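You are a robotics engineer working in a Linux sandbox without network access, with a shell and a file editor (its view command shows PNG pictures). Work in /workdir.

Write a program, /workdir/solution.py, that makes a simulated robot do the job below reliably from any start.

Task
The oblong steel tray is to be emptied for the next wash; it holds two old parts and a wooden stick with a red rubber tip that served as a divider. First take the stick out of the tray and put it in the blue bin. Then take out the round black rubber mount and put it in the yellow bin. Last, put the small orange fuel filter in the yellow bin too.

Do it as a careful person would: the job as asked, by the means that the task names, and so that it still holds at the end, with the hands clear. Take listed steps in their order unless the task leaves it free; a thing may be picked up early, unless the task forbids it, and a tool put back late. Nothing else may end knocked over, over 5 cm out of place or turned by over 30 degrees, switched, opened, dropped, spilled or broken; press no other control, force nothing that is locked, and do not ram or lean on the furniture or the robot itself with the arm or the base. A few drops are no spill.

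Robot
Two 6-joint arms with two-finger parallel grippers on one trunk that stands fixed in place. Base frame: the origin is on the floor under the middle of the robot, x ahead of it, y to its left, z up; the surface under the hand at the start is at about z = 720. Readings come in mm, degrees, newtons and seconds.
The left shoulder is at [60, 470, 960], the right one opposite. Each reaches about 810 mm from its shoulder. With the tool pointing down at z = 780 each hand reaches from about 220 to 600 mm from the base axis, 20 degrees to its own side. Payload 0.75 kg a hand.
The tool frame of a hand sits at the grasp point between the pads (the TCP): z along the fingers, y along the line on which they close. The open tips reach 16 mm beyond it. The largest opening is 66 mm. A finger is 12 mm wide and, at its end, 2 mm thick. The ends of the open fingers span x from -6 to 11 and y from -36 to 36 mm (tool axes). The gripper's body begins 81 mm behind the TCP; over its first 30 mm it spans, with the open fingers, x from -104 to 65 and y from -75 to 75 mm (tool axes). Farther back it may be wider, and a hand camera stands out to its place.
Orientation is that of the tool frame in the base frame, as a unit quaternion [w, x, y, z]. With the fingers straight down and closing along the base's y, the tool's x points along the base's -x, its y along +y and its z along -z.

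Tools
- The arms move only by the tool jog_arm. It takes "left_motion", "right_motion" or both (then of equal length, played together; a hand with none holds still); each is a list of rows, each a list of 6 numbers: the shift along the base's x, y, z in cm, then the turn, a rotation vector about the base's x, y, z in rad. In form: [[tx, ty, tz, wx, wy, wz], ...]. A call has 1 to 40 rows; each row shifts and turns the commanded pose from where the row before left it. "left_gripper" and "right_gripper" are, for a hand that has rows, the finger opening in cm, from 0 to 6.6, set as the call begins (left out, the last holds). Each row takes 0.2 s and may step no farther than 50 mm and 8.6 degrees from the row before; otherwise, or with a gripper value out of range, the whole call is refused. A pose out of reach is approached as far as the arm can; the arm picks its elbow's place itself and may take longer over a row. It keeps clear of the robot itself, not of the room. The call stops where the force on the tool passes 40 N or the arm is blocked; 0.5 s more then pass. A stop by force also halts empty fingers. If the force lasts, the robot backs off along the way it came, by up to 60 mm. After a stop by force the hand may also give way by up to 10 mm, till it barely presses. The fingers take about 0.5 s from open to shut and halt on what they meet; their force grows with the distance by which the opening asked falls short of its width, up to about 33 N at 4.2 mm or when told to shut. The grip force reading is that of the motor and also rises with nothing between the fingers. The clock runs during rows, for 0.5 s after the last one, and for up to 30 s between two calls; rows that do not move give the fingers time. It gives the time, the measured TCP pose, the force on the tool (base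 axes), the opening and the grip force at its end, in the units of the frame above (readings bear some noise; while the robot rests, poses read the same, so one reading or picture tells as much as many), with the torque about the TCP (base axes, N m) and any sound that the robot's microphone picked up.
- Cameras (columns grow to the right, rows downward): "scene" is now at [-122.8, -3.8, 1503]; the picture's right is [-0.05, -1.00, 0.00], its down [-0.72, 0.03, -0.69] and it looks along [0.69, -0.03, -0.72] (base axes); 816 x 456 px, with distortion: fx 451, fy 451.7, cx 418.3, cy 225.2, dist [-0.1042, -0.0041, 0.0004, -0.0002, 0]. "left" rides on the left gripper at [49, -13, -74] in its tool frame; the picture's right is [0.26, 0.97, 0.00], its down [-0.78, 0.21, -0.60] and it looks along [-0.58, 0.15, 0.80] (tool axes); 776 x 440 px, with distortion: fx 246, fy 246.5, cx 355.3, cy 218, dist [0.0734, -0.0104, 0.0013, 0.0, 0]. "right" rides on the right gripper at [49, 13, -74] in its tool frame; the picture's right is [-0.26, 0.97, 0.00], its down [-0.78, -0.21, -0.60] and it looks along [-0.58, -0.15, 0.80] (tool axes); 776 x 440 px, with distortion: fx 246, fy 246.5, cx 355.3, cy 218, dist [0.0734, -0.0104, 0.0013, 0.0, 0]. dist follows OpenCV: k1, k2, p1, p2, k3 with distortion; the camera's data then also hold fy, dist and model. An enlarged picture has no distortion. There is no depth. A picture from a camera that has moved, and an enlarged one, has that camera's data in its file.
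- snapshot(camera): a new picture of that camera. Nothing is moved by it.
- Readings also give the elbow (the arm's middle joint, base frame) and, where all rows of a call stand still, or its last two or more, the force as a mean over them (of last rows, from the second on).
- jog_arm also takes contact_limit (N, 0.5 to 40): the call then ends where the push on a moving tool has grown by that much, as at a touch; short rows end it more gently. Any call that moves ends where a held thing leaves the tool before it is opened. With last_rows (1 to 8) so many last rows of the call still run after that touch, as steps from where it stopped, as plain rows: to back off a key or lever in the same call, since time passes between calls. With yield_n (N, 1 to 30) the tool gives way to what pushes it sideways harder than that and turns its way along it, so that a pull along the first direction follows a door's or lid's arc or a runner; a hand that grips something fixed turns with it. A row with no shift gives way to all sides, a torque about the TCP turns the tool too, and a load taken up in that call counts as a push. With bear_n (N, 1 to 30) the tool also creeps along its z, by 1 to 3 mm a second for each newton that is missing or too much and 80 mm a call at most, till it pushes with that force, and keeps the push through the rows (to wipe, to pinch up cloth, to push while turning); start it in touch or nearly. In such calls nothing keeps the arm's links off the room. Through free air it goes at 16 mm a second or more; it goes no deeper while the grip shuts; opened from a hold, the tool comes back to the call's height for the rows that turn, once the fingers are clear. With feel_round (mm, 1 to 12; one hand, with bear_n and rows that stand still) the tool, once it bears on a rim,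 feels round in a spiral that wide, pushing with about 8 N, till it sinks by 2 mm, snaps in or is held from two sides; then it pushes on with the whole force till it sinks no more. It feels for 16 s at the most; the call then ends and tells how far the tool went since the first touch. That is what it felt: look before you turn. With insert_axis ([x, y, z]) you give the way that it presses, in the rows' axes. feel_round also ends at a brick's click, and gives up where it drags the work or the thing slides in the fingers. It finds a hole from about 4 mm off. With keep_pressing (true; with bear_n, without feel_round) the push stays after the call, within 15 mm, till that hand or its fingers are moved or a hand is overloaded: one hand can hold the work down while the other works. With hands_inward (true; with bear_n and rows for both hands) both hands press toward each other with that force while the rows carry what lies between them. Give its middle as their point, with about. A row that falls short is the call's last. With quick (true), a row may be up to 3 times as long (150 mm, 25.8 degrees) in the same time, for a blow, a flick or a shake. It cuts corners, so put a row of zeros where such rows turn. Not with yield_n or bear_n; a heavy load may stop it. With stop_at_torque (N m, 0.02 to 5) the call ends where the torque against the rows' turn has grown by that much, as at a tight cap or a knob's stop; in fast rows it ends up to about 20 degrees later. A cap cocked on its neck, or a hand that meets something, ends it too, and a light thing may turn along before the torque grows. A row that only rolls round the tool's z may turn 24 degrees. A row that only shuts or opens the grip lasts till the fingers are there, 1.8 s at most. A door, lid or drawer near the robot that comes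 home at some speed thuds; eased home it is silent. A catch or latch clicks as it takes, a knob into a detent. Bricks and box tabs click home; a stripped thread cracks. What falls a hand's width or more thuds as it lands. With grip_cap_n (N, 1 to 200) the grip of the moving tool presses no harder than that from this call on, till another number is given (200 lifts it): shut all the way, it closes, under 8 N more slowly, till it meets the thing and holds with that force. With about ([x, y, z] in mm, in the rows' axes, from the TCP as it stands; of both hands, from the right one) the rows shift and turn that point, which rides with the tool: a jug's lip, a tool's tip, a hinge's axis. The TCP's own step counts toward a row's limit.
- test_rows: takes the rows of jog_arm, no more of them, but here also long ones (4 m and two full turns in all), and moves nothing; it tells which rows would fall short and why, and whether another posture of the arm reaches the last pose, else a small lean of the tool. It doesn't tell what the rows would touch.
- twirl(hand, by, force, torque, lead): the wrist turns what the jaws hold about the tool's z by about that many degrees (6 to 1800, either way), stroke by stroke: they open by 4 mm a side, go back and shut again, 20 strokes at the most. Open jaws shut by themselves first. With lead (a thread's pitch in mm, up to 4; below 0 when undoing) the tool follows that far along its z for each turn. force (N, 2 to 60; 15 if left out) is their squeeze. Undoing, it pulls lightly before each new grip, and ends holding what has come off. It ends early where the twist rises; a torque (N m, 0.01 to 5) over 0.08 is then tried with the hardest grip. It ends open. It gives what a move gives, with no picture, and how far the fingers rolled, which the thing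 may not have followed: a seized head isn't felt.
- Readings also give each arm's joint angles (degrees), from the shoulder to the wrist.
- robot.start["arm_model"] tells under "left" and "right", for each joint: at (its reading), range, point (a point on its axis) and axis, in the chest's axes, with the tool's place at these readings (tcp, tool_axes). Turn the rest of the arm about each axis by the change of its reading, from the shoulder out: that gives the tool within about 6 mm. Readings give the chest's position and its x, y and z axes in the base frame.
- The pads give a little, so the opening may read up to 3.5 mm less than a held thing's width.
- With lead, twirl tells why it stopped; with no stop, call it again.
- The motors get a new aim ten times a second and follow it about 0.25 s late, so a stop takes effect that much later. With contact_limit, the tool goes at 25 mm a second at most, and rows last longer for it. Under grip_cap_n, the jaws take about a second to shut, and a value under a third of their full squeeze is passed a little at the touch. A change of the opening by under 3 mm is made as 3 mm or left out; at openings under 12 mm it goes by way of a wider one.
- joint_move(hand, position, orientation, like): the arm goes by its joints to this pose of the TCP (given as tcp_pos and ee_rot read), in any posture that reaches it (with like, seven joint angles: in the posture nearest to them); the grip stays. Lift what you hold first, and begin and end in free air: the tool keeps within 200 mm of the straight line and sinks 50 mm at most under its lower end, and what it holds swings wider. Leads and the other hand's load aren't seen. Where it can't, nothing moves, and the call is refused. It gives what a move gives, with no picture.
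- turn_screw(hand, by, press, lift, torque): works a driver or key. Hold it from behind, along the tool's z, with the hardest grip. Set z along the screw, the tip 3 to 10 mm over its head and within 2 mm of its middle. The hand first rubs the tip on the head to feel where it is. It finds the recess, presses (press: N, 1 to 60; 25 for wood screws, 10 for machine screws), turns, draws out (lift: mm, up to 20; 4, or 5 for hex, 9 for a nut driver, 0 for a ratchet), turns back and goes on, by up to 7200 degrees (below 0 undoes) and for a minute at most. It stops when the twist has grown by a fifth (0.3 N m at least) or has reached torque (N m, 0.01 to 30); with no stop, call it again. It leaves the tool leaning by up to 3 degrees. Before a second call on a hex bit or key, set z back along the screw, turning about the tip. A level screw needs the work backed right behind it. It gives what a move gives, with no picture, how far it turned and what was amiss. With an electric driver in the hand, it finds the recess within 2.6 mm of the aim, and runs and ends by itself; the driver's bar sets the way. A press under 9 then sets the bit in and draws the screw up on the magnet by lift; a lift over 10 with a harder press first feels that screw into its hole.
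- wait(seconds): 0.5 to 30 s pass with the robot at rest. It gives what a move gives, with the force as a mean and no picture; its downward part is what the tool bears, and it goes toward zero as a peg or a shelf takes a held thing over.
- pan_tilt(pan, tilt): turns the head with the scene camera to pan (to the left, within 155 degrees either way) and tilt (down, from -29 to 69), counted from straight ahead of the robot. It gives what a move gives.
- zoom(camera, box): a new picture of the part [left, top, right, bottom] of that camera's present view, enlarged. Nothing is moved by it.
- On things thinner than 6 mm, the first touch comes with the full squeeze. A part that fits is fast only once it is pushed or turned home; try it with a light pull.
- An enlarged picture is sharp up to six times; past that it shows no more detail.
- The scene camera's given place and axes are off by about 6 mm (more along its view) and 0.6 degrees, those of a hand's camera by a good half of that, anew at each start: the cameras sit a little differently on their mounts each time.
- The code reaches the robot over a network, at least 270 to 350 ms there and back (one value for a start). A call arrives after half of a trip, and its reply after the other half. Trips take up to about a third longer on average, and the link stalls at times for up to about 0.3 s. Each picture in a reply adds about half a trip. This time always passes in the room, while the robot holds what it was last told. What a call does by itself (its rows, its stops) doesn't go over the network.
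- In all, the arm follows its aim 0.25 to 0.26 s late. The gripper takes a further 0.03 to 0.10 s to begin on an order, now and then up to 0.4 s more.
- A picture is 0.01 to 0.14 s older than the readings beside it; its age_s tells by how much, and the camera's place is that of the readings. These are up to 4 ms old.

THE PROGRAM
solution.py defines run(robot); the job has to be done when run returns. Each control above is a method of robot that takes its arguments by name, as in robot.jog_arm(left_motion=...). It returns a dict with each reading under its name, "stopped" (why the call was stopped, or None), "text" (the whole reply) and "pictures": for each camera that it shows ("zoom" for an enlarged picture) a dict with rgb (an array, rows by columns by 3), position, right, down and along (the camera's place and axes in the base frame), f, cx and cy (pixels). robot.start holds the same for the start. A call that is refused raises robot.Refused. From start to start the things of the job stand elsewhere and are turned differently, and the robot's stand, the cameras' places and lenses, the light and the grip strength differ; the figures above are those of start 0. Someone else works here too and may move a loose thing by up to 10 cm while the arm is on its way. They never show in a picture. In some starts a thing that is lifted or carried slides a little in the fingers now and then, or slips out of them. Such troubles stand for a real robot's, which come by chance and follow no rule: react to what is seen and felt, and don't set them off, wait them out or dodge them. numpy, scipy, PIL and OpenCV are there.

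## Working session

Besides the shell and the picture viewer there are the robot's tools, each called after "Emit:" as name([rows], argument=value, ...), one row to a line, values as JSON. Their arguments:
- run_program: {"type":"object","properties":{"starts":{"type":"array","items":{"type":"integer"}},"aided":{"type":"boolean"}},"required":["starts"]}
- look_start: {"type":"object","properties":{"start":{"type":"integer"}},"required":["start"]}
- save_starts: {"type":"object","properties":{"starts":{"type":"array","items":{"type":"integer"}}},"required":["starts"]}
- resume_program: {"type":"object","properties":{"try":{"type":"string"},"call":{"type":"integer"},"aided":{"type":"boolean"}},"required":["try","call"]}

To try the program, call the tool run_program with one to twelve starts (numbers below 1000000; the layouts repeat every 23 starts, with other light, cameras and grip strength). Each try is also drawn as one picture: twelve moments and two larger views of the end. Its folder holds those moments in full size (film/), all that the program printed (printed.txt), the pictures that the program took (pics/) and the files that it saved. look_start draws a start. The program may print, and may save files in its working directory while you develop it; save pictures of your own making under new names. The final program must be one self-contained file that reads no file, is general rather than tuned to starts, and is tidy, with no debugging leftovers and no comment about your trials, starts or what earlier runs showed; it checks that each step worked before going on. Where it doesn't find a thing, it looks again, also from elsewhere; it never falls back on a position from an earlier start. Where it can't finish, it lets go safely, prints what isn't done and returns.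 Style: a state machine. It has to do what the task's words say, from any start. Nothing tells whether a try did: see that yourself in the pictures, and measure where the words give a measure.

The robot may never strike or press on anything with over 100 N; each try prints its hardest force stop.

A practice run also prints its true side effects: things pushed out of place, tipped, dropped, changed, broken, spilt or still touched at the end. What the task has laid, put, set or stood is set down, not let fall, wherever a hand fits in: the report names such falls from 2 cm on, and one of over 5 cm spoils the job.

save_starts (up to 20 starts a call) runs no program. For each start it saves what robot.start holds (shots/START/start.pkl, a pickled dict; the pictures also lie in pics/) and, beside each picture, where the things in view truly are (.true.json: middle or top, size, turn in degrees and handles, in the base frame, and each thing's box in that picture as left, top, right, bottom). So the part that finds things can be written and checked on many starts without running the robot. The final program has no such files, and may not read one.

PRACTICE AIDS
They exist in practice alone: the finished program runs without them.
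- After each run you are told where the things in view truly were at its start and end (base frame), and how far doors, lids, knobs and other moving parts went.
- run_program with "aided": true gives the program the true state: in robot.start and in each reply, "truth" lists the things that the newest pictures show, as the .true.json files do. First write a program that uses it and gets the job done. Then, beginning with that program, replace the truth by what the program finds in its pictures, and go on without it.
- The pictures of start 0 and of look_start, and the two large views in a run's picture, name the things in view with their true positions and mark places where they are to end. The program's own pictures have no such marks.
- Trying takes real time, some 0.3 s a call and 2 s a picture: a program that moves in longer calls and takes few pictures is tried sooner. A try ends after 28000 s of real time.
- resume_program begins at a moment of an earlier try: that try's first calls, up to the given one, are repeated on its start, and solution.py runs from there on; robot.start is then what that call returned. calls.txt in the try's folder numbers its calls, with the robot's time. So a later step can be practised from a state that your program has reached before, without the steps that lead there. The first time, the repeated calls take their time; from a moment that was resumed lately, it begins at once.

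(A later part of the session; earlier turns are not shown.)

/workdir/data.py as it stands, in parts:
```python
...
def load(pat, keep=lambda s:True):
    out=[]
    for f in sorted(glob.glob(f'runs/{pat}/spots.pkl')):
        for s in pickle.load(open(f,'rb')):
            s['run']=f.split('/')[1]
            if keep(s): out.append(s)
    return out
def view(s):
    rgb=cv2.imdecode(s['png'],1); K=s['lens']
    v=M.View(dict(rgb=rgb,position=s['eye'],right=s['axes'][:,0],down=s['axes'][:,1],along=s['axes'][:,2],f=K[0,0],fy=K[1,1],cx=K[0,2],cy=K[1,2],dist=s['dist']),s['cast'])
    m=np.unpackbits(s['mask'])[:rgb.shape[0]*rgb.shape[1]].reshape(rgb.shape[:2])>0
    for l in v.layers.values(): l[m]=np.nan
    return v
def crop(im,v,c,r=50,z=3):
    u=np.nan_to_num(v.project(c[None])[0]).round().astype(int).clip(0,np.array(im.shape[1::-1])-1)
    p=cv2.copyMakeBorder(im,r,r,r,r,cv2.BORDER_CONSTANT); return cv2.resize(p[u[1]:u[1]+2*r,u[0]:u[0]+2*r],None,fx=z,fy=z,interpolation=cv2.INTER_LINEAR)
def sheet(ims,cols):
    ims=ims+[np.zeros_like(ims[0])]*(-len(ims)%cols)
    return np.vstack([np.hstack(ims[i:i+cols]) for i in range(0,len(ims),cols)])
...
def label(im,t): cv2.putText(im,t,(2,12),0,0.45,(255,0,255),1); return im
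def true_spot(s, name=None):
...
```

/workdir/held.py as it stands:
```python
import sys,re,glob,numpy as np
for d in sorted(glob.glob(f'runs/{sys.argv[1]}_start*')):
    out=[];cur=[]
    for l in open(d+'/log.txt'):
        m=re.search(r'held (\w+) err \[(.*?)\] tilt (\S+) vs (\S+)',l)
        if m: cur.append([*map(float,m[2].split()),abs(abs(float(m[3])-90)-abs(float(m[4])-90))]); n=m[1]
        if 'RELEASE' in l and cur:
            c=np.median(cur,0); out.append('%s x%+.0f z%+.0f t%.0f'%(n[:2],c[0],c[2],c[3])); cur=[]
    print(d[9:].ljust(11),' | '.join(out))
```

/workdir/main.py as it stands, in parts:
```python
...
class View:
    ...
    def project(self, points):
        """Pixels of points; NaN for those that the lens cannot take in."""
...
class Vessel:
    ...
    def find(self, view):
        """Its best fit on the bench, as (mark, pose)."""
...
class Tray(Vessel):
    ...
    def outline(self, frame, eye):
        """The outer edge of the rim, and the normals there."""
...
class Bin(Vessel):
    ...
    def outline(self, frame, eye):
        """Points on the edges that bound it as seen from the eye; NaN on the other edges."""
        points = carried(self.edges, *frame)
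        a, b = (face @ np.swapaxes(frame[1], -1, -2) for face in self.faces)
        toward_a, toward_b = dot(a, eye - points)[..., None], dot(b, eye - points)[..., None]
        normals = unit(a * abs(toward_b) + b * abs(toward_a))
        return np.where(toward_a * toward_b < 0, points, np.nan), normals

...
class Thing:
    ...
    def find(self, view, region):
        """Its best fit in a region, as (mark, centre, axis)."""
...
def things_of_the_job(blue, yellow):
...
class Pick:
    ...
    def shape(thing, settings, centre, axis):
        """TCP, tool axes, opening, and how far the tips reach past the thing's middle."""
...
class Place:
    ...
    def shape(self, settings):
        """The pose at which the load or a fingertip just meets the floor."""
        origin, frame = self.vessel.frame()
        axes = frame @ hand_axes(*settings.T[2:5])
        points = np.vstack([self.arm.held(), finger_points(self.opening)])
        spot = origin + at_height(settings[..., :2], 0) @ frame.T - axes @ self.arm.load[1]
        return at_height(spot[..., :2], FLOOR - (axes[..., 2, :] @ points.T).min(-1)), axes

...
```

```bash
cd /workdir && cat src/e_job.py
```

```text
# ---------------------------------------------------------------- the job

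HEAD_POSES = [(3, 55), (25, 50), (-20, 50), (3, 40), (3, 67)]
SETBACKS_ALLOWED = 10             # for each thing
HOPELESS = 70                     # cost of a plan that runs the hand into something


def around(point, distance):
    return point[:2] + np.array([[-distance], [distance]])


class Job:
    """A state machine: each state is a method that returns the next state, or None at the end.

    survey -> choose -> approach -> align -> grasp -> carry -> lower -> release -> verify -> survey
    A thing that is not where it should be leads to search and scout, a Setback to recover.
    """

    def __init__(self, robot):
        self.robot = robot
        self.arms = [Arm(robot, "left"), Arm(robot, "right")]
        self.tray, self.bins = Tray(), [Bin("blue"), Bin("yellow")]
        self.vessels = [self.tray, *self.bins]
        self.things = things_of_the_job(*self.bins)
        self.to_do = list(self.things)
        self.cast = colour_cast(robot.start["pictures"]["scene"]["rgb"])
        self.head = self.taker = self.pick = self.place = None
        self.setbacks = self.replans = self.relays = 0

    def run(self):
        state = self.survey
        while state:
            try:
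                state = state()
            except Setback as setback:
                print(f"{state.__name__}: {setback}")
                self.setbacks += 1
                state = self.recover if self.setbacks <= SETBACKS_ALLOWED else self.give_up

    @property
    def thing(self):
        return self.to_do[0]

    def relief(self):
        return Relief(self.vessels, [t for t in self.things if t is not self.thing and t.centre is not None])

    def nearest_arms(self, point):
        return sorted(self.arms, key=lambda arm: np.linalg.norm(arm.shoulder[:2] - point[:2]))

    # ---- looking

    def scene(self):
        return View(self.robot.snapshot(camera="scene")["pictures"]["scene"], self.cast)

    def close_up(self, view, region):
        """An enlarged scene picture of a region of the bench; None if that is out of view."""
        pixels = np.nan_to_num(view.project(lattice(*region.T, [TABLE, TABLE + 60])))
        size = view.rgb.shape[1::-1]
        low, high = pixels.min(0).clip(0, size), pixels.max(0).clip(0, size)
        if not (high - low > 40).all():
            return None
        return View(self.robot.zoom(camera="scene", box=[int(v) for v in (*low, *high)])["pictures"]["zoom"], self.cast)

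    def turn_head(self, pose):
        if pose != self.head:
            self.robot.pan_tilt(pan=pose[0], tilt=pose[1])
            self.head = pose

    def watch(self, vessels):
        """Find these vessels with the scene camera, turning the head for those it does not show."""
        missing = list(vessels)
        for head in HEAD_POSES:
            self.turn_head(head)
            view = self.scene()
            for vessel in list(missing):
                mark, pose = vessel.find(view)
                if mark > 0.6:
                    vessel.settle(pose)
                    missing.remove(vessel)
            if not missing:
                self.turn_head(HEAD_POSES[0])
                return view if head == self.head else self.scene()
        raise Setback(f"the {missing[0].name} is not to be seen")

    @staticmethod
    def spot(thing, view, region, margin=0.0):
        """Look for a thing in a region of a picture; keeps its place and tells whether it was found."""
        mark, centre, axis = thing.find(view, region)
        if mark > thing.sure + margin:
            thing.centre, thing.axis = centre, axis
        return mark > thing.sure + margin

    def look_at_thing(self, leeway):
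        """Find the thing from the hand; the planned grip follows it by up to this distance."""
        planned = self.pick.grip[0]
        if not self.spot(self.thing, self.arm.look(self.vessels), around(self.thing.centre, 110)):
            raise Setback(f"the hand does not see the {self.thing.name}")
        if np.linalg.norm(self.pick.grip[0] - planned) > leeway:
            raise Setback(f"the {self.thing.name} is no longer where it was")

    def check_load(self):
        if not self.arm.holding:
            raise Setback(f"the {self.thing.name} has slipped out")

    def check_bin(self, vessel):
        """Make sure that a bin is still where it was, though the arm hides part of it."""
        view = self.scene()
        mark, pose = vessel.find(view)
        if vessel.differs_from(pose) and vessel.rate(view, vessel.pose[None])[0] < max(mark - 0.15, 0.4):
            if mark > 0.8:
                vessel.settle(pose)
            else:
                self.arm.park()
                self.watch([vessel])
            raise Setback(f"the {vessel.name} has been moved")

    # ---- states

    def survey(self):
        """With the arms aside, find the vessels and what is still in the tray."""
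        for arm in self.arms:
            arm.park()
        if not self.to_do:
            print("Done: the stick is in the blue bin, the mount and the filter are in the yellow bin.")
            return None
        close = self.close_up(self.watch(self.vessels), self.tray.region())
        for thing in self.to_do:
            if not (close and self.spot(thing, close, self.tray.region())):
                thing.centre = None
        return self.search if self.thing.centre is None else self.choose

    def search(self):
        """Look over the whole bench from the head."""
        view, fits = self.scene(), []
        for middle in lattice(np.linspace(*BENCH[:, 0], 5)[1::2], np.linspace(*BENCH[:, 1], 7)[1::2]):
            region = middle + np.outer([-1, 1], np.ptp(BENCH, axis=0) / [4, 6])
            close = self.close_up(view, region + [[-60], [60]])
            if close:
                fits.append(self.thing.find(close, region))
        mark, centre, axis = max(fits, key=lambda fit: fit[0], default=(0, None, None))
        if mark < self.thing.sure + 0.1:
            return self.scout
        self.thing.centre, self.thing.axis = centre, axis
        return self.choose

    def scout(self):
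        """Look into and behind the vessels from the hands."""
        for vessel in (self.thing.target, self.tray):
            middle = at_height(vessel.pose[:2], TABLE + 220)
            for step in ([0, 0, 0], [140, 0, 0], [60, 130, 0], [60, -130, 0], [-120, 0, 0]):
                self.arm, other = self.nearest_arms(middle + step)
                other.park()
                outward = unit((middle + step - self.arm.shoulder) * [1, 1, 0])
                self.arm.move(middle + step - 20 * outward, hand_axes(np.arctan2(*outward[1::-1])), within=20)
                if self.spot(self.thing, self.arm.look(self.vessels), around(middle + step, 160), 0.05):
                    return self.choose
        raise Setback(f"the {self.thing.name} is nowhere to be seen")

    def choose(self):
        """Use the arm on the bin's side; where it cannot get at the thing, the other one brings it nearer."""
        if self.thing.target.holds(self.thing.centre):
            print(f"The {self.thing.name} is in the {self.thing.target.name}.")
            self.thing.target.contents += (self.thing,)
            self.to_do.pop(0)
            self.setbacks = self.relays = 0
            return self.survey
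        near, far = self.nearest_arms(self.thing.target.pose)
        relief = self.relief()
        direct, other = Pick(near, self.thing, relief), Pick(far, self.thing, relief)
        self.pick, self.taker = (direct, None) if direct.cost < other.cost + 14 + 25 * self.relays else (other, near)
        if self.pick.cost > HOPELESS:
            raise Setback(f"no hand gets at the {self.thing.name}")
        self.arm, self.replans = self.pick.arm, 0
        (far if self.arm is near else near).park()
        return self.approach

    def approach(self):
        """Hover over the thing and see from the hand whether the planned grip holds good."""
        arm = self.arm
        tcp, axes, opening, _ = self.pick.grip
        arm.rise()
        arm.move(arm.raised(tcp + 25 * axes[:, 0] - 130 * axes[:, 2], axes), axes, speed=40, within=15)
        if abs(arm.opening - opening) > 3:
            arm.set_fingers(opening)
        self.look_at_thing(25 if self.tray.holds(self.thing.centre) else 60)
        return self.align if self.pick.holds_good(self.relief()) else self.replan

    def align(self):
        """Come down to just over the thing, correcting by the hand camera."""
        arm = self.arm
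        top = self.thing.surface(self.thing.centre, self.thing.axis)[:, 2].max()
        for gap in (55, 16, 16, 16, 16):
            tcp, axes, _, _ = self.pick.grip
            arm.move(arm.raised(tcp, axes, top + gap), axes, speed=15, within=3 if gap < 20 else 8)
            self.look_at_thing(15)
            if not self.pick.holds_good(self.relief()):
                return self.replan
            tcp, axes, _, _ = self.pick.grip
            miss = (tcp - arm.pose[0]) * [1, 1, 0]
            if gap < 20 and abs(miss @ axes[:, 1]) < 2.5 and np.linalg.norm(miss) < 7:
                break
        return self.grasp

    def replan(self):
        """Seen from near by, the grip would scrape something: find another."""
        self.pick = Pick(self.arm, self.thing, self.relief())
        self.replans += 1
        if self.pick.cost > HOPELESS or self.replans > 3:
            raise Setback(f"no grip on the {self.thing.name} holds good")
        return self.approach

    def grasp(self):
        arm, thing = self.arm, self.thing
        tcp, axes, _, depth = self.pick.grip
        arm.stroke(tcp + UP * 8, axes, 8)
        arm.touch_down(tcp - UP * (5 if depth < 11 else 0), axes)
        if arm.pose[0][2] > tcp[2] + 10:
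            raise Setback(f"the fingers do not get down around the {thing.name}")
        arm.set_fingers(0)
        if abs(arm.opening + 2 - 2 * thing.radius_at(self.pick.settings[3])) > 5:
            raise Setback(f"the fingers have shut to {arm.opening:.0f} mm, not on the {thing.name}")
        tcp, axes = arm.pose
        arm.load = thing, (thing.centre - tcp) @ axes * [1, 0, 1], unit(thing.axis @ axes * [1, 0, 1])
        return self.carry

    def carry(self):
        """Lift the load and bring it over its place."""
        arm = self.arm
        arm.rise()
        self.check_load()
        self.place = Place(arm, self.tray if self.taker else self.thing.target, self.relief(), self.taker)
        if self.place.cost > HOPELESS * (2 if self.taker else 1):
            self.watch([self.place.vessel])
            raise Setback(f"there is no way into the {self.place.vessel.name}")
        tcp, axes = self.place.pose
        arm.move(arm.raised(tcp, axes), axes, speed=25, within=10)
        return self.lower

    def lower(self):
        """Go down in stages, making sure before each that the load is held and the vessel has not been moved."""
        arm, vessel = self.arm, self.place.vessel
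        for level in (TABLE + vessel.HEIGHT + 12, FLOOR + 60, FLOOR + 14):
            tcp, axes = self.place.pose
            if arm.raised(tcp, axes, level)[2] > arm.pose[0][2] - 8:
                continue
            self.check_load()
            if vessel in self.bins:
                self.check_bin(vessel)
            arm.look(self.vessels)
            tcp, axes = self.place.pose
            if np.linalg.norm((tcp - arm.pose[0])[:2]) > 10:
                arm.move(np.r_[tcp[:2], arm.pose[0][2]], axes, speed=15, within=8)
            arm.move(arm.raised(tcp, axes, level), axes, speed=12, within=8)
        arm.touch_down(tcp - UP * 10, axes)
        self.check_load()
        if arm.pose[0][2] > tcp[2] + 15:
            raise Setback(f"the {self.thing.name} does not get down into the {vessel.name}")
        return self.release

    def release(self):
        arm, thing = self.arm, self.thing
        tcp, axes = arm.pose
        thing.centre = tcp + axes @ arm.load[1]
        arm.set_fingers(self.place.opening)
        arm.stroke(tcp + UP * 45, axes, 10)
        arm.rise()
        self.relays += bool(self.taker)
        return self.survey if self.taker else self.verify

    def verify(self):
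        """See from the hand where the thing has come to lie."""
        arm, thing = self.arm, self.thing
        arm.set_fingers(WIDEST)
        tcp, axes = arm.pose
        heading = np.arctan2(-axes[1, 0], -axes[0, 0])
        arm.move(at_height(thing.centre[:2], HOVER + 40) + 20 * hand_axes(heading)[:, 0], hand_axes(heading), within=20)
        return self.choose if self.spot(thing, arm.look(self.vessels), thing.target.region()) else self.scout

    def recover(self):
        """Back off upward; carry on with a load that is still held, or else start over."""
        arm = self.arm
        arm.jog(np.zeros((3, 6)))
        if arm.holding:
            return self.carry
        if arm.squeezing:
            arm.set_fingers(arm.opening + 12)
        arm.rise()
        return self.survey

    def give_up(self):
        """Set down in the tray whatever is held, clear the hands and tell what is left."""
        arm = self.arm
        try:
            if arm.holding:
                arm.rise()
                tcp, axes = Place(arm, self.tray, self.relief()).pose
                arm.move(arm.raised(tcp, axes), axes)
                arm.move(tcp + UP * 20, axes, speed=12)
                arm.touch_down(tcp - UP * 10, axes)
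            arm.set_fingers(arm.opening + 16)
            arm.park()
        except Setback as setback:
            print(f"give_up: {setback}")
        for thing in self.to_do:
            print(f"Not done: the {thing.name} is not in the {thing.target.name}.")


def run(robot):
    Job(robot).run()
```

```bash
cd /workdir && cat harness.py dev.py dev_drop.py sub.py summ.py drops.py data.py t_spot.py mont.py; ls runs | head -100; ls runs | wc -l
```

```text
import sys, os, time, pickle, traceback
sys.path.insert(0, '/workdir')
import numpy as np, cv2
import main as M
np.set_printoptions(precision=1, suppress=True, linewidth=200)
class Rec:
    def __init__(s, robot): s.__dict__.update(robot=robot, start=robot.start, Refused=robot.Refused, t=0., truth={}, now={}, offset=None, n=0, calls=[])
    def __getattr__(s, name):
        f = getattr(s.robot, name)
        def g(**k):
            r = f(**k); s.n += 1; s.t = r.get('time_s', s.t)
            s.calls.append((name, k, {a: b for a, b in r.items() if a != 'pictures'}))
            if r.get('stopped') or 'short by' in r['text'] or 'sound' in r['text'].lower(): say('   !!', name, r.get('stopped'), [l for l in r['text'].split('\n') if 'short' in l or 'sound' in l.lower() or 'heard' in l])
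            for t in r.get('truth') or []:
                n = t['name'].split()[-1]
                if n == 'bin': n = 'yellow' if t['centre'][1] > 100 else 'blue'
                if n in ('stick', 'mount', 'filter', 'tray', 'yellow', 'blue'):
                    o = s.truth.get(n); s.now[n] = t
                    if o and np.linalg.norm(np.subtract(o['centre'], t['centre'])) > 2.5: say('     truth', n, t['centre'], 'yaw', t['yaw'], 'tilt', t['tilt'])
                    if not o or np.linalg.norm(np.subtract(o['centre'], t['centre'])) > 2.5: s.truth[n] = t
            return r
        return g
def say(*a): print(f'{R.t:6.1f} #{R.n}', *a, file=LOG, flush=True)
def dots(im, v, P, col):
    for u in v.project(P.reshape(-1, 3)):
        if np.isfinite(u[0]) and abs(u).max() < 3000: cv2.circle(im, tuple(np.round(u).astype(int)), 1, col, -1)
def ang(Rm):
    return f"yaw {np.degrees(np.arctan2(-Rm[1,0],-Rm[0,0])):.0f} lean {np.degrees(np.arccos(min(1,-Rm[2,2]))):.0f}"
def after(cls, name, fn):
    old = getattr(cls, name)
    def new(self, *a, **k):
        r = old(self, *a, **k); fn(self, r, *a, **k); return r
    new.__name__ = name; setattr(cls, name, new)
def run(robot, tweak=None):
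    global R, LOG
    R = Rec(robot); LOG = open('log.txt', 'w'); os.makedirs('ov', exist_ok=True); cur = {'state': '', 'views': [], 'seq': []}
    def canvas(v, tag=''):
        if not hasattr(v, 'im'):
            v.im = v.rgb[..., ::-1].copy(); v.tag = f"{R.n:03d}_{cur['state']}_{tag}"; cur['views'].append(v)
            m = np.isnan(v.layers['light']).astype(np.uint8); cv2.drawContours(v.im, cv2.findContours(m, cv2.RETR_LIST, cv2.CHAIN_APPROX_NONE)[0], -1, (255, 128, 0), 1)
        return v.im
    def flush():
        for v in cur['views']: cv2.imwrite(f'ov/{v.tag}.jpg', v.im)
        cur['views'].clear()
    def vfind(b, r, v):
        if R.offset is None and 'tray' in R.now: R.offset = np.r_[r[1][:2] - R.now['tray']['centre'][:2], 0]
        dots(canvas(v, 'scene'), v, b.outline(b.frame(r[1]), v.eye)[0], (0, 0, 255))
        say('   find', b.name, '%.2f' % r[0], np.r_[r[1][:2], np.degrees(M.wrap(r[1][2]))], '' if b.pose is None else 'old %.2f' % b.rate(v, b.pose[None])[0])
    def tfind(t, r, v, *a, **k):
        dots(canvas(v, 'zoom'), v, t.outline(r[1][None], r[2][None], v.eye)[0], (0, 255, 0)); say('   spot', t.name, '%.2f' % r[0], r[1], r[2])
        DATA.append(dict(n=R.n, state=cur['state'], thing=t.name, fit=r, region=a[0], truth={k: dict(x) for k, x in R.truth.items()}, eye=v.eye, axes=v.axes, lens=v.lens, dist=v.dist, cast=v.cast,
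                         png=cv2.imencode('.png', v.rgb)[1], mask=np.packbits(np.isnan(v.layers['light'])), vessels=[b.pose for b in cur['job'].vessels]))
    def look(a, v, V):
        im = canvas(v, a.side)
        for b in V: dots(im, v, b.outline(b.frame(), v.eye)[0], (0, 0, 255))
        if a.load:
            dots(im, v, M.carried(a.held(), *a.pose), (255, 0, 255)); t = R.now.get(a.load[0].name.split()[-1])
            if t and R.offset is not None:
                ax = a.pose[1] @ a.load[2]; e = (np.array(t['centre']) + R.offset - a.pose[0]) @ a.pose[1] - a.load[1]
                say('   held', a.load[0].name.split()[-1], 'err', e, 'tilt %.0f vs %d' % (np.degrees(np.arccos(ax[2])), t['tilt']))
        say('   look', a.side, 'mark %.0f' % a.mark, 'shift', a.shift, 'skew', np.degrees(M.turn_vector(a.skew)), 'lens', a.LENS_SHIFTS[a.lens_marks.argmax()])
    def stroke(a, e, p, Rm, *x): say('    >', a.side[0], p.round().astype(int), 'err', a.pose[0] - p, 'rot %.1f' % np.degrees(np.linalg.norm(M.turn_vector(a.pose[1] @ Rm.T))), ang(Rm), 'w %.1f' % a.opening)
    DATA = []; M.print = lambda *a: say('PRINT', *a); after(M.View, '__init__', lambda v, r, p, cast: setattr(v, 'cast', cast))
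    after(M.Vessel, 'find', vfind); after(M.Thing, 'find', tfind); after(M.Arm, 'look', look); after(M.Arm, 'stroke', stroke)
    after(M.Arm, 'set_fingers', lambda a, r, w: say('    fingers', a.side[0], '%.0f -> %.1f' % (w, a.opening), a.pose[0]))
    after(M.Pick, '__init__', lambda p, r, *a: say('   pick', p.arm.side, p.thing.name, 'cost %.1f' % p.cost, p.grip[0], np.degrees(p.settings[:3]), p.settings[3:], 'depth %.1f' % p.grip[3]))
    after(M.Place, '__init__', lambda p, r, *a: say('   place', p.arm.side, p.vessel.name, 'cost %.1f' % p.cost, p.pose[0], p.settings[:2], np.degrees(p.settings[2:5])))
    for name, f in list(vars(M.Job).items()):
        if callable(f) and name in ('survey', 'search', 'choose', 'approach', 'align', 'grasp', 'lift', 'carry', 'lower', 'release', 'verify', 'recover', 'finish', 'give_up', 'scout', 'replan', 'relook'):
            def mk(f, name):
                def g(self):
                    cur['state'] = name; cur['job'] = self; say(name.upper(), self.to_do[0].name if self.to_do else ''); cur['seq'].append(name)
                    try: return f(self)
                    except M.Setback as e: say('   SETBACK', e); raise
                    finally: flush()
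                g.__name__ = name; return g
            setattr(M.Job, name, mk(f, name))
    if tweak: tweak(M, R, say)
    try: M.run(R)
    except Exception: say(traceback.format_exc()); print(traceback.format_exc()[-500:])
    print('t=%.0f picks=%d setbacks=%d left=%d' % (R.t, cur['seq'].count('grasp'), cur['seq'].count('recover'), len(cur['job'].to_do)))
    pickle.dump(R.calls, open('calls.pkl', 'wb')); pickle.dump(DATA, open('spots.pkl', 'wb'))
import sys
sys.path.insert(0, '/workdir')
for m in ('main', 'harness'): sys.modules.pop(m, None)
from harness import run
import sys
sys.path.insert(0, '/workdir')
for m in ('main', 'harness'): sys.modules.pop(m, None)
import harness, numpy as np
KINDS = ['rise', 'move', 'move', 'move']
def tweak(M, R, say):
    rs = np.random.default_rng(int(abs(R.start['left_tcp_pos'][0]) * 10))
    plan = {n: rs.choice(KINDS) for n in ('stick', 'rubber mount', 'fuel filter')}
    old = M.Arm.jog
    def jog(self, rows, **o):
        rows = np.array(rows); name = self.load and self.load[0].name
        if name in plan and not o:
            d = rows[:, :3].sum(0) * 10
            kind = 'rise' if d[2] > 80 else 'move' if np.linalg.norm(d[:2]) > 150 else 'lower' if d[2] < -50 else None
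            if kind == plan[name]:
                del plan[name]; k = int(len(rows) * rs.uniform(.35, .65)); g = self.side + '_gripper'
                old(self, rows[:k]); say('DROP', name, kind, self.pose[0])
                old(self, np.zeros((1, 6)), **{g: min(self.opening + 8, 66) / 10})
                return dict(old(self, np.zeros((3, 6)), **{g: 0}), stopped='stopped: the held thing left the tool')
        return old(self, rows, **o)
    M.Arm.jog = jog
def run(robot): harness.run(robot, tweak)
def sub(path, old, new):
    path = {'a': 'src/a_head.py', 'b': 'src/b_see.py', 'c': 'src/c_arm.py', 'd': 'src/d_plan.py', 'e': 'src/e_job.py'}.get(path, path)
    s = open(path).read(); assert s.count(old) == 1, (path, old[:60], s.count(old)); open(path, 'w').write(s.replace(old, new))
def between(path, a, b, new):
    path = {'a': 'src/a_head.py', 'b': 'src/b_see.py', 'c': 'src/c_arm.py', 'd': 'src/d_plan.py', 'e': 'src/e_job.py'}.get(path, path)
    s = open(path).read(); assert s.count(a) == 1, (path, a, s.count(a)); i = s.index(a); j = s.index(b, i + len(a)); open(path, 'w').write(s[:i] + new + s[j:])
import sys,re,glob
for d in sorted(glob.glob(f'runs/{sys.argv[1]}_start*'),key=lambda d:int(d.split('start')[1])):
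    L=open(d+'/log.txt').read().split('\n'); print(d)
    for l in L:
        if re.search(sys.argv[2] if len(sys.argv)>2 else 'SETBACK|!!|Error|SEARCH|SCOUT',l): print('  ',l[:190])
import sys,re,glob
for d in sorted(glob.glob(f'runs/{sys.argv[1]}_start*'),key=lambda d:int(d.split('start')[1])):
    if len(sys.argv)>2 and d.split('start')[1] not in sys.argv[2:]: continue
    L=open(d+'/log.txt').read().split('\n'); print(d); name=None; last=None; out=[]
    def flush():
        global out
        if out:
            o=[]
            for x in out:
                if o and o[-1][0]==x: o[-1][1]+=1
                else: o.append([x,1])
            print('   ',' '.join(x+('*%d'%n if n>1 else '') for x,n in o)[:520])
        out=[]
    for i,l in enumerate(L):
        m=re.search(r'#(\d+) DROP (.*?) (\w+) \[',l)
        if m:
            flush(); name=m[2].split()[-1]; T=[]
            for x in L[i:]:
                if 'GRASP' in x: break
                if 'truth '+name in x: T.append(x.split('truth ')[1])
            print('  #'+m[1],l.split('DROP ')[1],'->',T[-1] if T else '')
        elif name:
            if 'SETBACK' in l and 'left the tool' not in l: out.append('!'+l.split('SETBACK ')[1][:34].replace(' ','_'))
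            m=re.search(r'#(\d+) (SEARCH|SCOUT|GRASP|RELEASE|GIVE_UP|REPLAN)',l)
            if m: out.append(m[2][:4].lower())
            if 'PRINT The' in l: out.append('OK'); flush(); name=None
    flush()
import pickle,glob,numpy as np,cv2,importlib
import main as M
def load(pat, keep=lambda s:True):
    out=[]
    for f in sorted(glob.glob(f'runs/{pat}/spots.pkl')):
        for s in pickle.load(open(f,'rb')):
            s['run']=f.split('/')[1]
            if keep(s): out.append(s)
    return out
def view(s):
    rgb=cv2.imdecode(s['png'],1); K=s['lens']
    v=M.View(dict(rgb=rgb,position=s['eye'],right=s['axes'][:,0],down=s['axes'][:,1],along=s['axes'][:,2],f=K[0,0],fy=K[1,1],cx=K[0,2],cy=K[1,2],dist=s['dist']),s['cast'])
    m=np.unpackbits(s['mask'])[:rgb.shape[0]*rgb.shape[1]].reshape(rgb.shape[:2])>0
    for l in v.layers.values(): l[m]=np.nan
    return v
def crop(im,v,c,r=50,z=3):
    u=np.nan_to_num(v.project(c[None])[0]).round().astype(int).clip(0,np.array(im.shape[1::-1])-1)
    p=cv2.copyMakeBorder(im,r,r,r,r,cv2.BORDER_CONSTANT); return cv2.resize(p[u[1]:u[1]+2*r,u[0]:u[0]+2*r],None,fx=z,fy=z,interpolation=cv2.INTER_LINEAR)
def sheet(ims,cols):
    ims=ims+[np.zeros_like(ims[0])]*(-len(ims)%cols)
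    return np.vstack([np.hstack(ims[i:i+cols]) for i in range(0,len(ims),cols)])
def gray(l): return cv2.cvtColor((np.nan_to_num(l).clip(0,1)*255).astype(np.uint8),cv2.COLOR_GRAY2BGR)
def label(im,t): cv2.putText(im,t,(2,12),0,0.45,(255,0,255),1); return im
def true_spot(s, name=None):
    t=s['truth'].get((name or s['thing']).split()[-1])
    if not t: return None
    c=np.array(t['centre'],float); best=None
    for k,p in zip(('tray','blue','yellow'),s['vessels']):
        if k in s['truth']:
            o=np.array(s['truth'][k]['centre'][:2]); d=np.linalg.norm(o-c[:2])
            if np.linalg.norm(p[:2]-o)<25 and (best is None or d<best[0]): best=d,p[:2]-o
    if best: c[:2]+=best[1]
    return c
import sys,collections
from data import *
from multiprocessing import Pool
name=sys.argv[2]
S=load(sys.argv[1],lambda s:s['thing'].endswith(name) and s['state'] in ('survey','approach','verify','scout','align'))
S=[s for i,s in enumerate(S) if s['state'] in('verify','scout') or i%int(sys.argv[3])==0]
def one(s):
    v=view(s); c=true_spot(s); t=[t for t in M.things_of_the_job(0,0) if t.name==s['thing']][0]
    if c is None or c[2]>770: return None
    pos=t.find(v,s['region']); err=np.linalg.norm(pos[1][:2]-c[:2])
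    v.hide(t.surface(pos[1],pos[2]) if err<20 else c+M.lattice([-20,20],[-20,20],[-10,10]),6)
    neg=t.find(v,M.BENCH)
    return s['state'],s['run'][4:],s['n'],pos[0],err,neg[0],neg[1]
with Pool(2) as p: R=[r for r in p.map(one,S) if r]
for st in ('survey','approach','align','verify','scout'):
    r=[x for x in R if x[0]==st]
    if not r: continue
    P=np.array([x[3] for x in r]);E=np.array([x[4] for x in r]);N=np.array([x[5] for x in r])
    print('%-9s n=%d pos min %.2f med %.2f | err med %.1f max %.1f | neg med %.2f max %.2f'%(st,len(r),P.min(),np.median(P),np.median(E),E.max(),np.median(N),N.max()),
      '| worst pos',r[P.argmin()][1:3],'err',r[E.argmax()][1:3],'neg',r[N.argmax()][1:3],r[N.argmax()][6].round())
import sys,cv2,numpy as np
def mont(out,ims,cols=2,w=None,gamma=1.0,labels=None):
    ims=[cv2.imread(i) if isinstance(i,str) else i for i in ims]
    if w: ims=[cv2.resize(i,(w,int(i.shape[0]*w/i.shape[1])),interpolation=cv2.INTER_AREA) for i in ims]
    H=max(i.shape[0] for i in ims);W=max(i.shape[1] for i in ims)
    rows=(len(ims)+cols-1)//cols
    m=np.zeros((rows*H,cols*W,3),np.uint8)
    for k,i in enumerate(ims):
        if gamma!=1: i=(255*(i/255.)**gamma).astype(np.uint8)
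        i=np.ascontiguousarray(i)
        if labels: cv2.putText(i,labels[k],(4,14),0,0.45,(0,255,255),1)
        m[k//cols*H:k//cols*H+i.shape[0],k%cols*W:k%cols*W+i.shape[1]]=i
    cv2.imwrite(out,m)
if __name__=='__main__':
    import argparse,os
    a=argparse.ArgumentParser();a.add_argument('f',nargs='+');a.add_argument('-c',type=int,default=2);a.add_argument('-w',type=int);a.add_argument('-g',type=float,default=1);a.add_argument('-o',default='v/m.png')
    a=a.parse_args(); mont(a.o,a.f,a.c,a.w,a.g,[f.split('/')[-3][-9:]+' '+os.path.basename(f)[:-4] if f.count('/')>1 else f for f in a.f])
002_start0
003_start0
004_start0
004_start1
004_start2
004_start3
004_start7
004_start8
005_start0
005_start1
005_start10
005_start11
005_start2
005_start3
005_start4
005_start5
005_start6
005_start7
005_start8
005_start9
006_start0
006_start1
007_start1
007_start8
008_start0
008_start1
008_start10
008_start11
008_start2
008_start3
008_start4
008_start5
008_start6
008_start7
008_start8
008_start9
009_start0
009_start10
009_start11
009_start2
009_start24
009_start26
009_start28
009_start29
009_start31
009_start4
009_start7
009_start9
010_start23
010_start25
010_start27
010_start3
010_start30
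010_start32
010_start33
010_start34
010_start46
010_start47
010_start48
010_start49
011_start50
011_start51
011_start52
011_start53
011_start54
011_start55
011_start56
011_start57
012_start10007
012_start1058
012_start11008
012_start12009
012_start2049
012_start3040
012_start4031
012_start5022
012_start6013
012_start7004
012_start8005
012_start9006
80
```

View /workdir/start0/pics/000_scene.png

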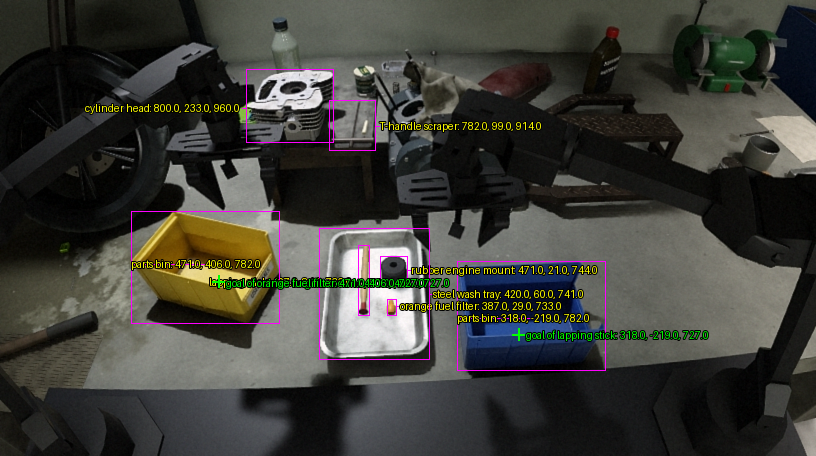

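```bash
cd /workdir && python3 summ.py 012 && python3 drops.py 011 && python3 held.py 012 | head -40; ls shots
```

```text
runs/012_start1058
runs/012_start2049
runs/012_start3040
runs/012_start4031
runs/012_start5022
runs/012_start6013
runs/012_start7004
     95.8 #46    SETBACK the stick is no longer where it was
    205.8 #100    SETBACK the hand does not see the rubber mount
runs/012_start8005
runs/012_start9006
    107.9 #48    SETBACK the stick is no longer where it was
runs/012_start10007
    192.8 #87    SETBACK the rubber mount is no longer where it was
runs/012_start11008
    128.7 #57    SETBACK the blue bin has been moved
    197.1 #91    SETBACK the rubber mount is no longer where it was
runs/012_start12009
runs/011_start50
  #20 stick rise [409.2  86.1 775.7] -> stick [467.0, 83.0, 733.0] yaw -90.0 tilt 91
    gras rele gras rele OK
  #118 rubber mount move [395.8 197.8 914.7] -> mount [750.0, 189.0, 740.0] yaw 72.0 tilt 0
    sear scou !the_hand_does_not_see_the_rubber_m sear scou !the_rubber_mount_is_nowhere_to_be_
runs/011_start51
  #21 stick rise [471.9  90.5 790. ] -> stick [516.0, 58.0, 733.0] yaw 97.0 tilt 91
    gras rele gras rele OK
  #118 rubber mount move [523.3  78.1 904.6] -> mount [512.0, 73.0, 744.0] yaw -95.0 tilt 0
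    gras rele OK
runs/011_start52
  #53 stick move [333.9 -58.2 912.1] -> stick [379.0, -73.0, 729.0] yaw 94.0 tilt 91
    sear gras !the_blue_bin_has_been_moved rele OK
  #122 rubber mount move [497.7 162.7 909.6] -> mount [522.0, 183.0, 747.0] yaw 108.0 tilt 90
    sear scou !the_hand_does_not_see_the_rubber_m sear scou !the_hand_does_not_see_the_rubber_m sear scou !the_hand_does_not_see_the_rubber_m sear scou !the_hand_does_not_see_the_rubber_m sear scou repl !no_grip_on_the_rubber_mount_holds_ sear scou !the_hand_does_not_see_the_rubber_m sear scou !the_hand_does_not_see_the_rubber_m sear scou !the_hand_does_not_see_the_rubber_m sear scou !the_hand_does_not_see_the_rubber_m sear scou !the_hand_does_not_see_the_rubber_m give
runs/011_start53
  #58 stick move [440.3 -54.9 914.3] -> stick [477.0, -134.0, 729.0] yaw 106.0 tilt 91
    sear gras rele OK
  #125 rubber mount move [452.9 116.2 916.2] -> mount [446.0, 107.0, 744.0] yaw -87.0 tilt 0
    gras rele OK
  #185 fuel filter move [426.1 137.9 907.3] -> filter [347.0, 156.0, 729.0] yaw -105.0 tilt 90
    sear scou !the_fuel_filter_is_nowhere_to_be_s
runs/011_start54
  #40 stick rise [404.8  23.  789.8] -> stick [465.0, 29.0, 733.0] yaw -91.0 tilt 91
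    gras rele OK
  #102 rubber mount move [428.6  91.9 911.6] -> mount [395.0, -2.0, 751.0] yaw 126.0 tilt 90
    gras rele OK
runs/011_start55
  #57 stick move [ 440.2 -149.5  928.9] -> stick [357.0, -31.0, 729.0] yaw -120.0 tilt 91
    sear gras rele OK
  #125 rubber mount move [496.  148.3 906.3] -> mount [498.0, 155.0, 744.0] yaw -99.0 tilt 0
    gras rele OK
  #185 fuel filter rise [427.   71.1 797.2] -> filter [388.0, 79.0, 734.0] yaw -88.0 tilt 90
    gras rele scou OK
runs/011_start56
  #19 stick rise [426.2  80.9 818.2] -> stick [467.0, 81.0, 733.0] yaw -90.0 tilt 91
    gras rele repl gras rele OK
  #131 rubber mount move [451.1 245.6 918.3] -> mount [347.0, 187.0, 740.0] yaw 13.0 tilt 180
    sear scou !the_rubber_mount_is_no_longer_wher sear scou !the_rubber_mount_is_no_longer_wher sear scou !the_rubber_mount_is_no_longer_wher sear scou !the_rubber_mount_is_no_longer_wher sear scou !the_rubber_mount_is_no_longer_wher sear scou !the_rubber_mount_is_no_longer_wher sear scou !the_rubber_mount_is_no_longer_wher sear scou !the_rubber_mount_is_no_longer_wher sear scou !the_rubber_mount_is_no_longer_wher give
runs/011_start57
  #54 stick move [362.8 -15.6 904.3] -> stick [375.0, 28.0, 733.0] yaw 117.0 tilt 91
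    gras rele OK
  #115 rubber mount move [416.  178.8 917.7] -> mount [441.0, 200.0, 747.0] yaw 7.0 tilt 90
    sear scou !the_rubber_mount_is_no_longer_wher sear scou !the_rubber_mount_is_nowhere_to_be_
start10007  st x+0 z+2 t1 | st x+0 z+7 t4 | mo x-1 z+3 t1 | fi x+2 z-1 t1
start1058   st x+5 z-2 t1 | st x+1 z+1 t1 | mo x+6 z-2 t1 | fi x-3 z-1 t1
start11008  st x+2 z+1 t0 | st x+6 z+2 t2 | mo x-10 z+4 t1 | fi x+5 z-4 t1
start12009  st x+2 z+1 t1 | st x+5 z+6 t0 | mo x-2 z+1 t2 | fi x+0 z-0 t1
start2049   st x+0 z+8 t10 | st x+2 z+8 t4 | mo x-9 z+3 t0 | fi x+4 z-1 t2
start3040   st x+2 z+2 t2 | st x-3 z+1 t0 | mo x+1 z+5 t1 | fi x+1 z+2 t2
start4031   st x+5 z-2 t0 | st x-4 z+1 t1 | mo x-6 z+3 t1 | fi x+0 z+1 t0
start5022   st x-5 z+3 t2 | mo x-1 z+2 t0 | fi x+2 z-0 t1
start6013   st x-1 z+1 t1 | st x+0 z+1 t3 | mo x-3 z+0 t0 | fi x-1 z-0 t3
start7004   st x-3 z-0 t1 | st x-5 z+2 t2 | mo x-8 z+2 t0 | fi x+5 z-0 t1
start8005   st x+5 z-0 t0 | st x+5 z+5 t1 | mo x+5 z+2 t2 | fi x-6 z+0 t0
start9006   st x+3 z+4 t8 | st x+4 z+5 t5 | mo x-3 z-2 t1 | fi x-0 z+1 t1
0
1
10
11
2
3
4
5
6
7
8
9
```

```bash
cd /workdir && grep -n -B14 "SETBACK" runs/012_start7004/log.txt | cut -c1-170; grep -B8 "SETBACK" runs/012_start9006/log.txt | cut -c1-170
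```

```text
72-  78.7 #40    spot fuel filter 0.99 [351.3  27.7 732.5] [1. 0. 0.]
73-  78.7 #40 CHOOSE stick
74-  78.7 #40    pick right stick cost 5.5 [318.   73.9 742.7] [ 93.9   4.9 -12.9] [-45.  26.] depth 6.5
75-  78.7 #40    pick left stick cost 1.5 [319.5  75.2 740.2] [64.2 -0.5 -0.5] [-45.3  26. ] depth 9.2
76-  78.7 #40 APPROACH stick
77-  87.5 #41     > r [270  49 900] err [ -0.   -4.3 -12.8] rot 1.8 yaw 15 lean 14 w 66.1
78-  88.8 #42     > r [270  49 900] err [-2.   0.  -3.4] rot 0.5 yaw 15 lean 14 w 66.1
79-  90.6 #43     fingers r 39 -> 38.9 [268.5  49.9 900.4]
80-  90.6 #44    look right mark 78 shift [15.6 -3.9 -3.9] skew [-0.3  0.2 -3.7] lens [-4.  1. -1.]
81-  90.6 #44    spot stick 0.95 [361.4  88.  733.5] [1.  0.3 0. ]
82-  90.6 #44 ALIGN stick
83-  95.8 #45     > r [316  74 817] err [-2.3 -3.5 -3.3] rot 0.8 yaw 15 lean 14 w 38.9
84-  95.8 #46    look right mark 55 shift [17.1 -4.7 -2.4] skew [-0.2  0.6 -4. ] lens [-4.  1.  0.]
85-  95.8 #46    spot stick 0.83 [342.5  81.9 733.5] [-1.  -0.3  0. ]
86:  95.8 #46    SETBACK the stick is no longer where it was
--
176- 186.0 #92 APPROACH rubber mount
177- 194.7 #93     > l [423  64 897] err [  1.6   4.  -11.2] rot 0.9 yaw -78 lean 9 w 28.7
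178- 195.9 #94     > l [423  64 897] err [0.7 0.8 0.7] rot 0.4 yaw -78 lean 9 w 28.7
179- 197.8 #95     fingers l 66 -> 65.8 [424.5  63.8 898.7]
180- 197.8 #96    look left mark 73 shift [11.3  2.7  2.2] skew [-0.7 -0.6 -3.4] lens [-4.  0.  6.]
181- 197.8 #96    spot rubber mount 0.97 [435.4  21.8 744. ] [0. 0. 1.]
182- 197.8 #96 ALIGN rubber mount
183- 202.3 #97     > l [435  22 836] err [-2.9  1.7 -3.3] rot 0.5 yaw -78 lean 9 w 65.8
184- 202.3 #98    look left mark 64 shift [13.   1.7  2.2] skew [-0.7  0.1 -3.3] lens [-4.  0.  6.]
185- 202.3 #98    spot rubber mount 0.88 [434.6  24.1 744. ] [0. 0. 1.]
186- 205.8 #99      truth mount [428.0, 88.0, 744.0] yaw -81.0 tilt 0
187- 205.8 #99     > l [434  25 797] err [ 0.5 -0.8  1.8] rot 0.5 yaw -78 lean 9 w 65.8
188- 205.8 #100    look left mark 46 shift [12.5  2.5  1.6] skew [-0.5 -0.2 -3. ] lens [-4.  0.  6.]
189- 205.8 #100    spot rubber mount 0.63 [406.   7. 750.] [ 1. -0.  0.]
190: 205.8 #100    SETBACK the hand does not see the rubber mount
 101.6 #44    look right mark 78 shift [18.7 -5.5 -1.8] skew [-0.5  2.  -1.1] lens [-5. -3.  4.]
 101.6 #44    spot stick 1.04 [385.8 104.1 733.5] [-0.7 -0.7  0. ]
 105.0 #45     > r [351  72 777] err [-0.7 -1.5  0.2] rot 0.4 yaw 42 lean 15 w 39.0
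 105.0 #46    look right mark 56 shift [19.4 -6.7 -0.7] skew [ 0.1  2.3 -1.5] lens [-5. -3.  4.]
 105.0 #46    spot stick 1.03 [386.2 104.3 733.5] [-0.8 -0.7  0. ]
 107.9 #47     > r [351  73 777] err [-0.6 -1.2 -1. ] rot 0.2 yaw 41 lean 15 w 39.0
 107.9 #48    look right mark 55 shift [18.9 -7.3 -0. ] skew [ 0.4  2.5 -1.7] lens [-5. -3.  4.]
 107.9 #48    spot stick 0.92 [374.6  93.7 733.5] [0.8 0.7 0. ]
 107.9 #48    SETBACK the stick is no longer where it was
```

```bash
cd /workdir && cat > t_drop.py <<'EOF'
import sys
from data import *
S=load(sys.argv[1],lambda s:s['state'] in ('search','scout','approach') and s['thing'].endswith(sys.argv[2]))
ims=[];seen={}
for s in S:
    c=true_spot(s)
    tr=s['truth']['tray']['centre']
    if c is None or (abs(c[0]-tr[0])<155 and abs(c[1]-tr[1])<100): continue
    v=view(s); u=v.project(c[None])[0]
    if not(np.isfinite(u[0]) and 0<u[0]<v.rgb.shape[1] and 0<u[1]<v.rgb.shape[0]): continue
    k=(s['run'],s['state']); seen[k]=seen.get(k,0)+1
    if seen[k]>(1 if s['state']=='search' else 4) or (s['state']=='approach'and seen[k]>1): continue
    t=[t for t in M.things_of_the_job(0,0) if t.name==s['thing']][0]
    f=t.find(v,c[:2]+np.array([[-15],[15]]))
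    im=v.rgb[...,::-1].copy(); im=(255*(im/255.)**0.6).astype(np.uint8)
    for p in v.project(t.outline(f[1][None],f[2][None],v.eye)[0][0]):
        if np.isfinite(p[0]): cv2.circle(im,tuple(p.round().astype(int)),0,(0,255,0),-1)
    ims.append(label(crop(im,v,c,60,2),'%s %s %.2f/%.2f'%(s['run'][9:],s['state'][:3],f[0],s['fit'][0])))
cv2.imwrite('v/m.png',sheet(ims,6)); print(len(ims))
EOF
python3 t_drop.py '011_*' mount
```

```text
22
```

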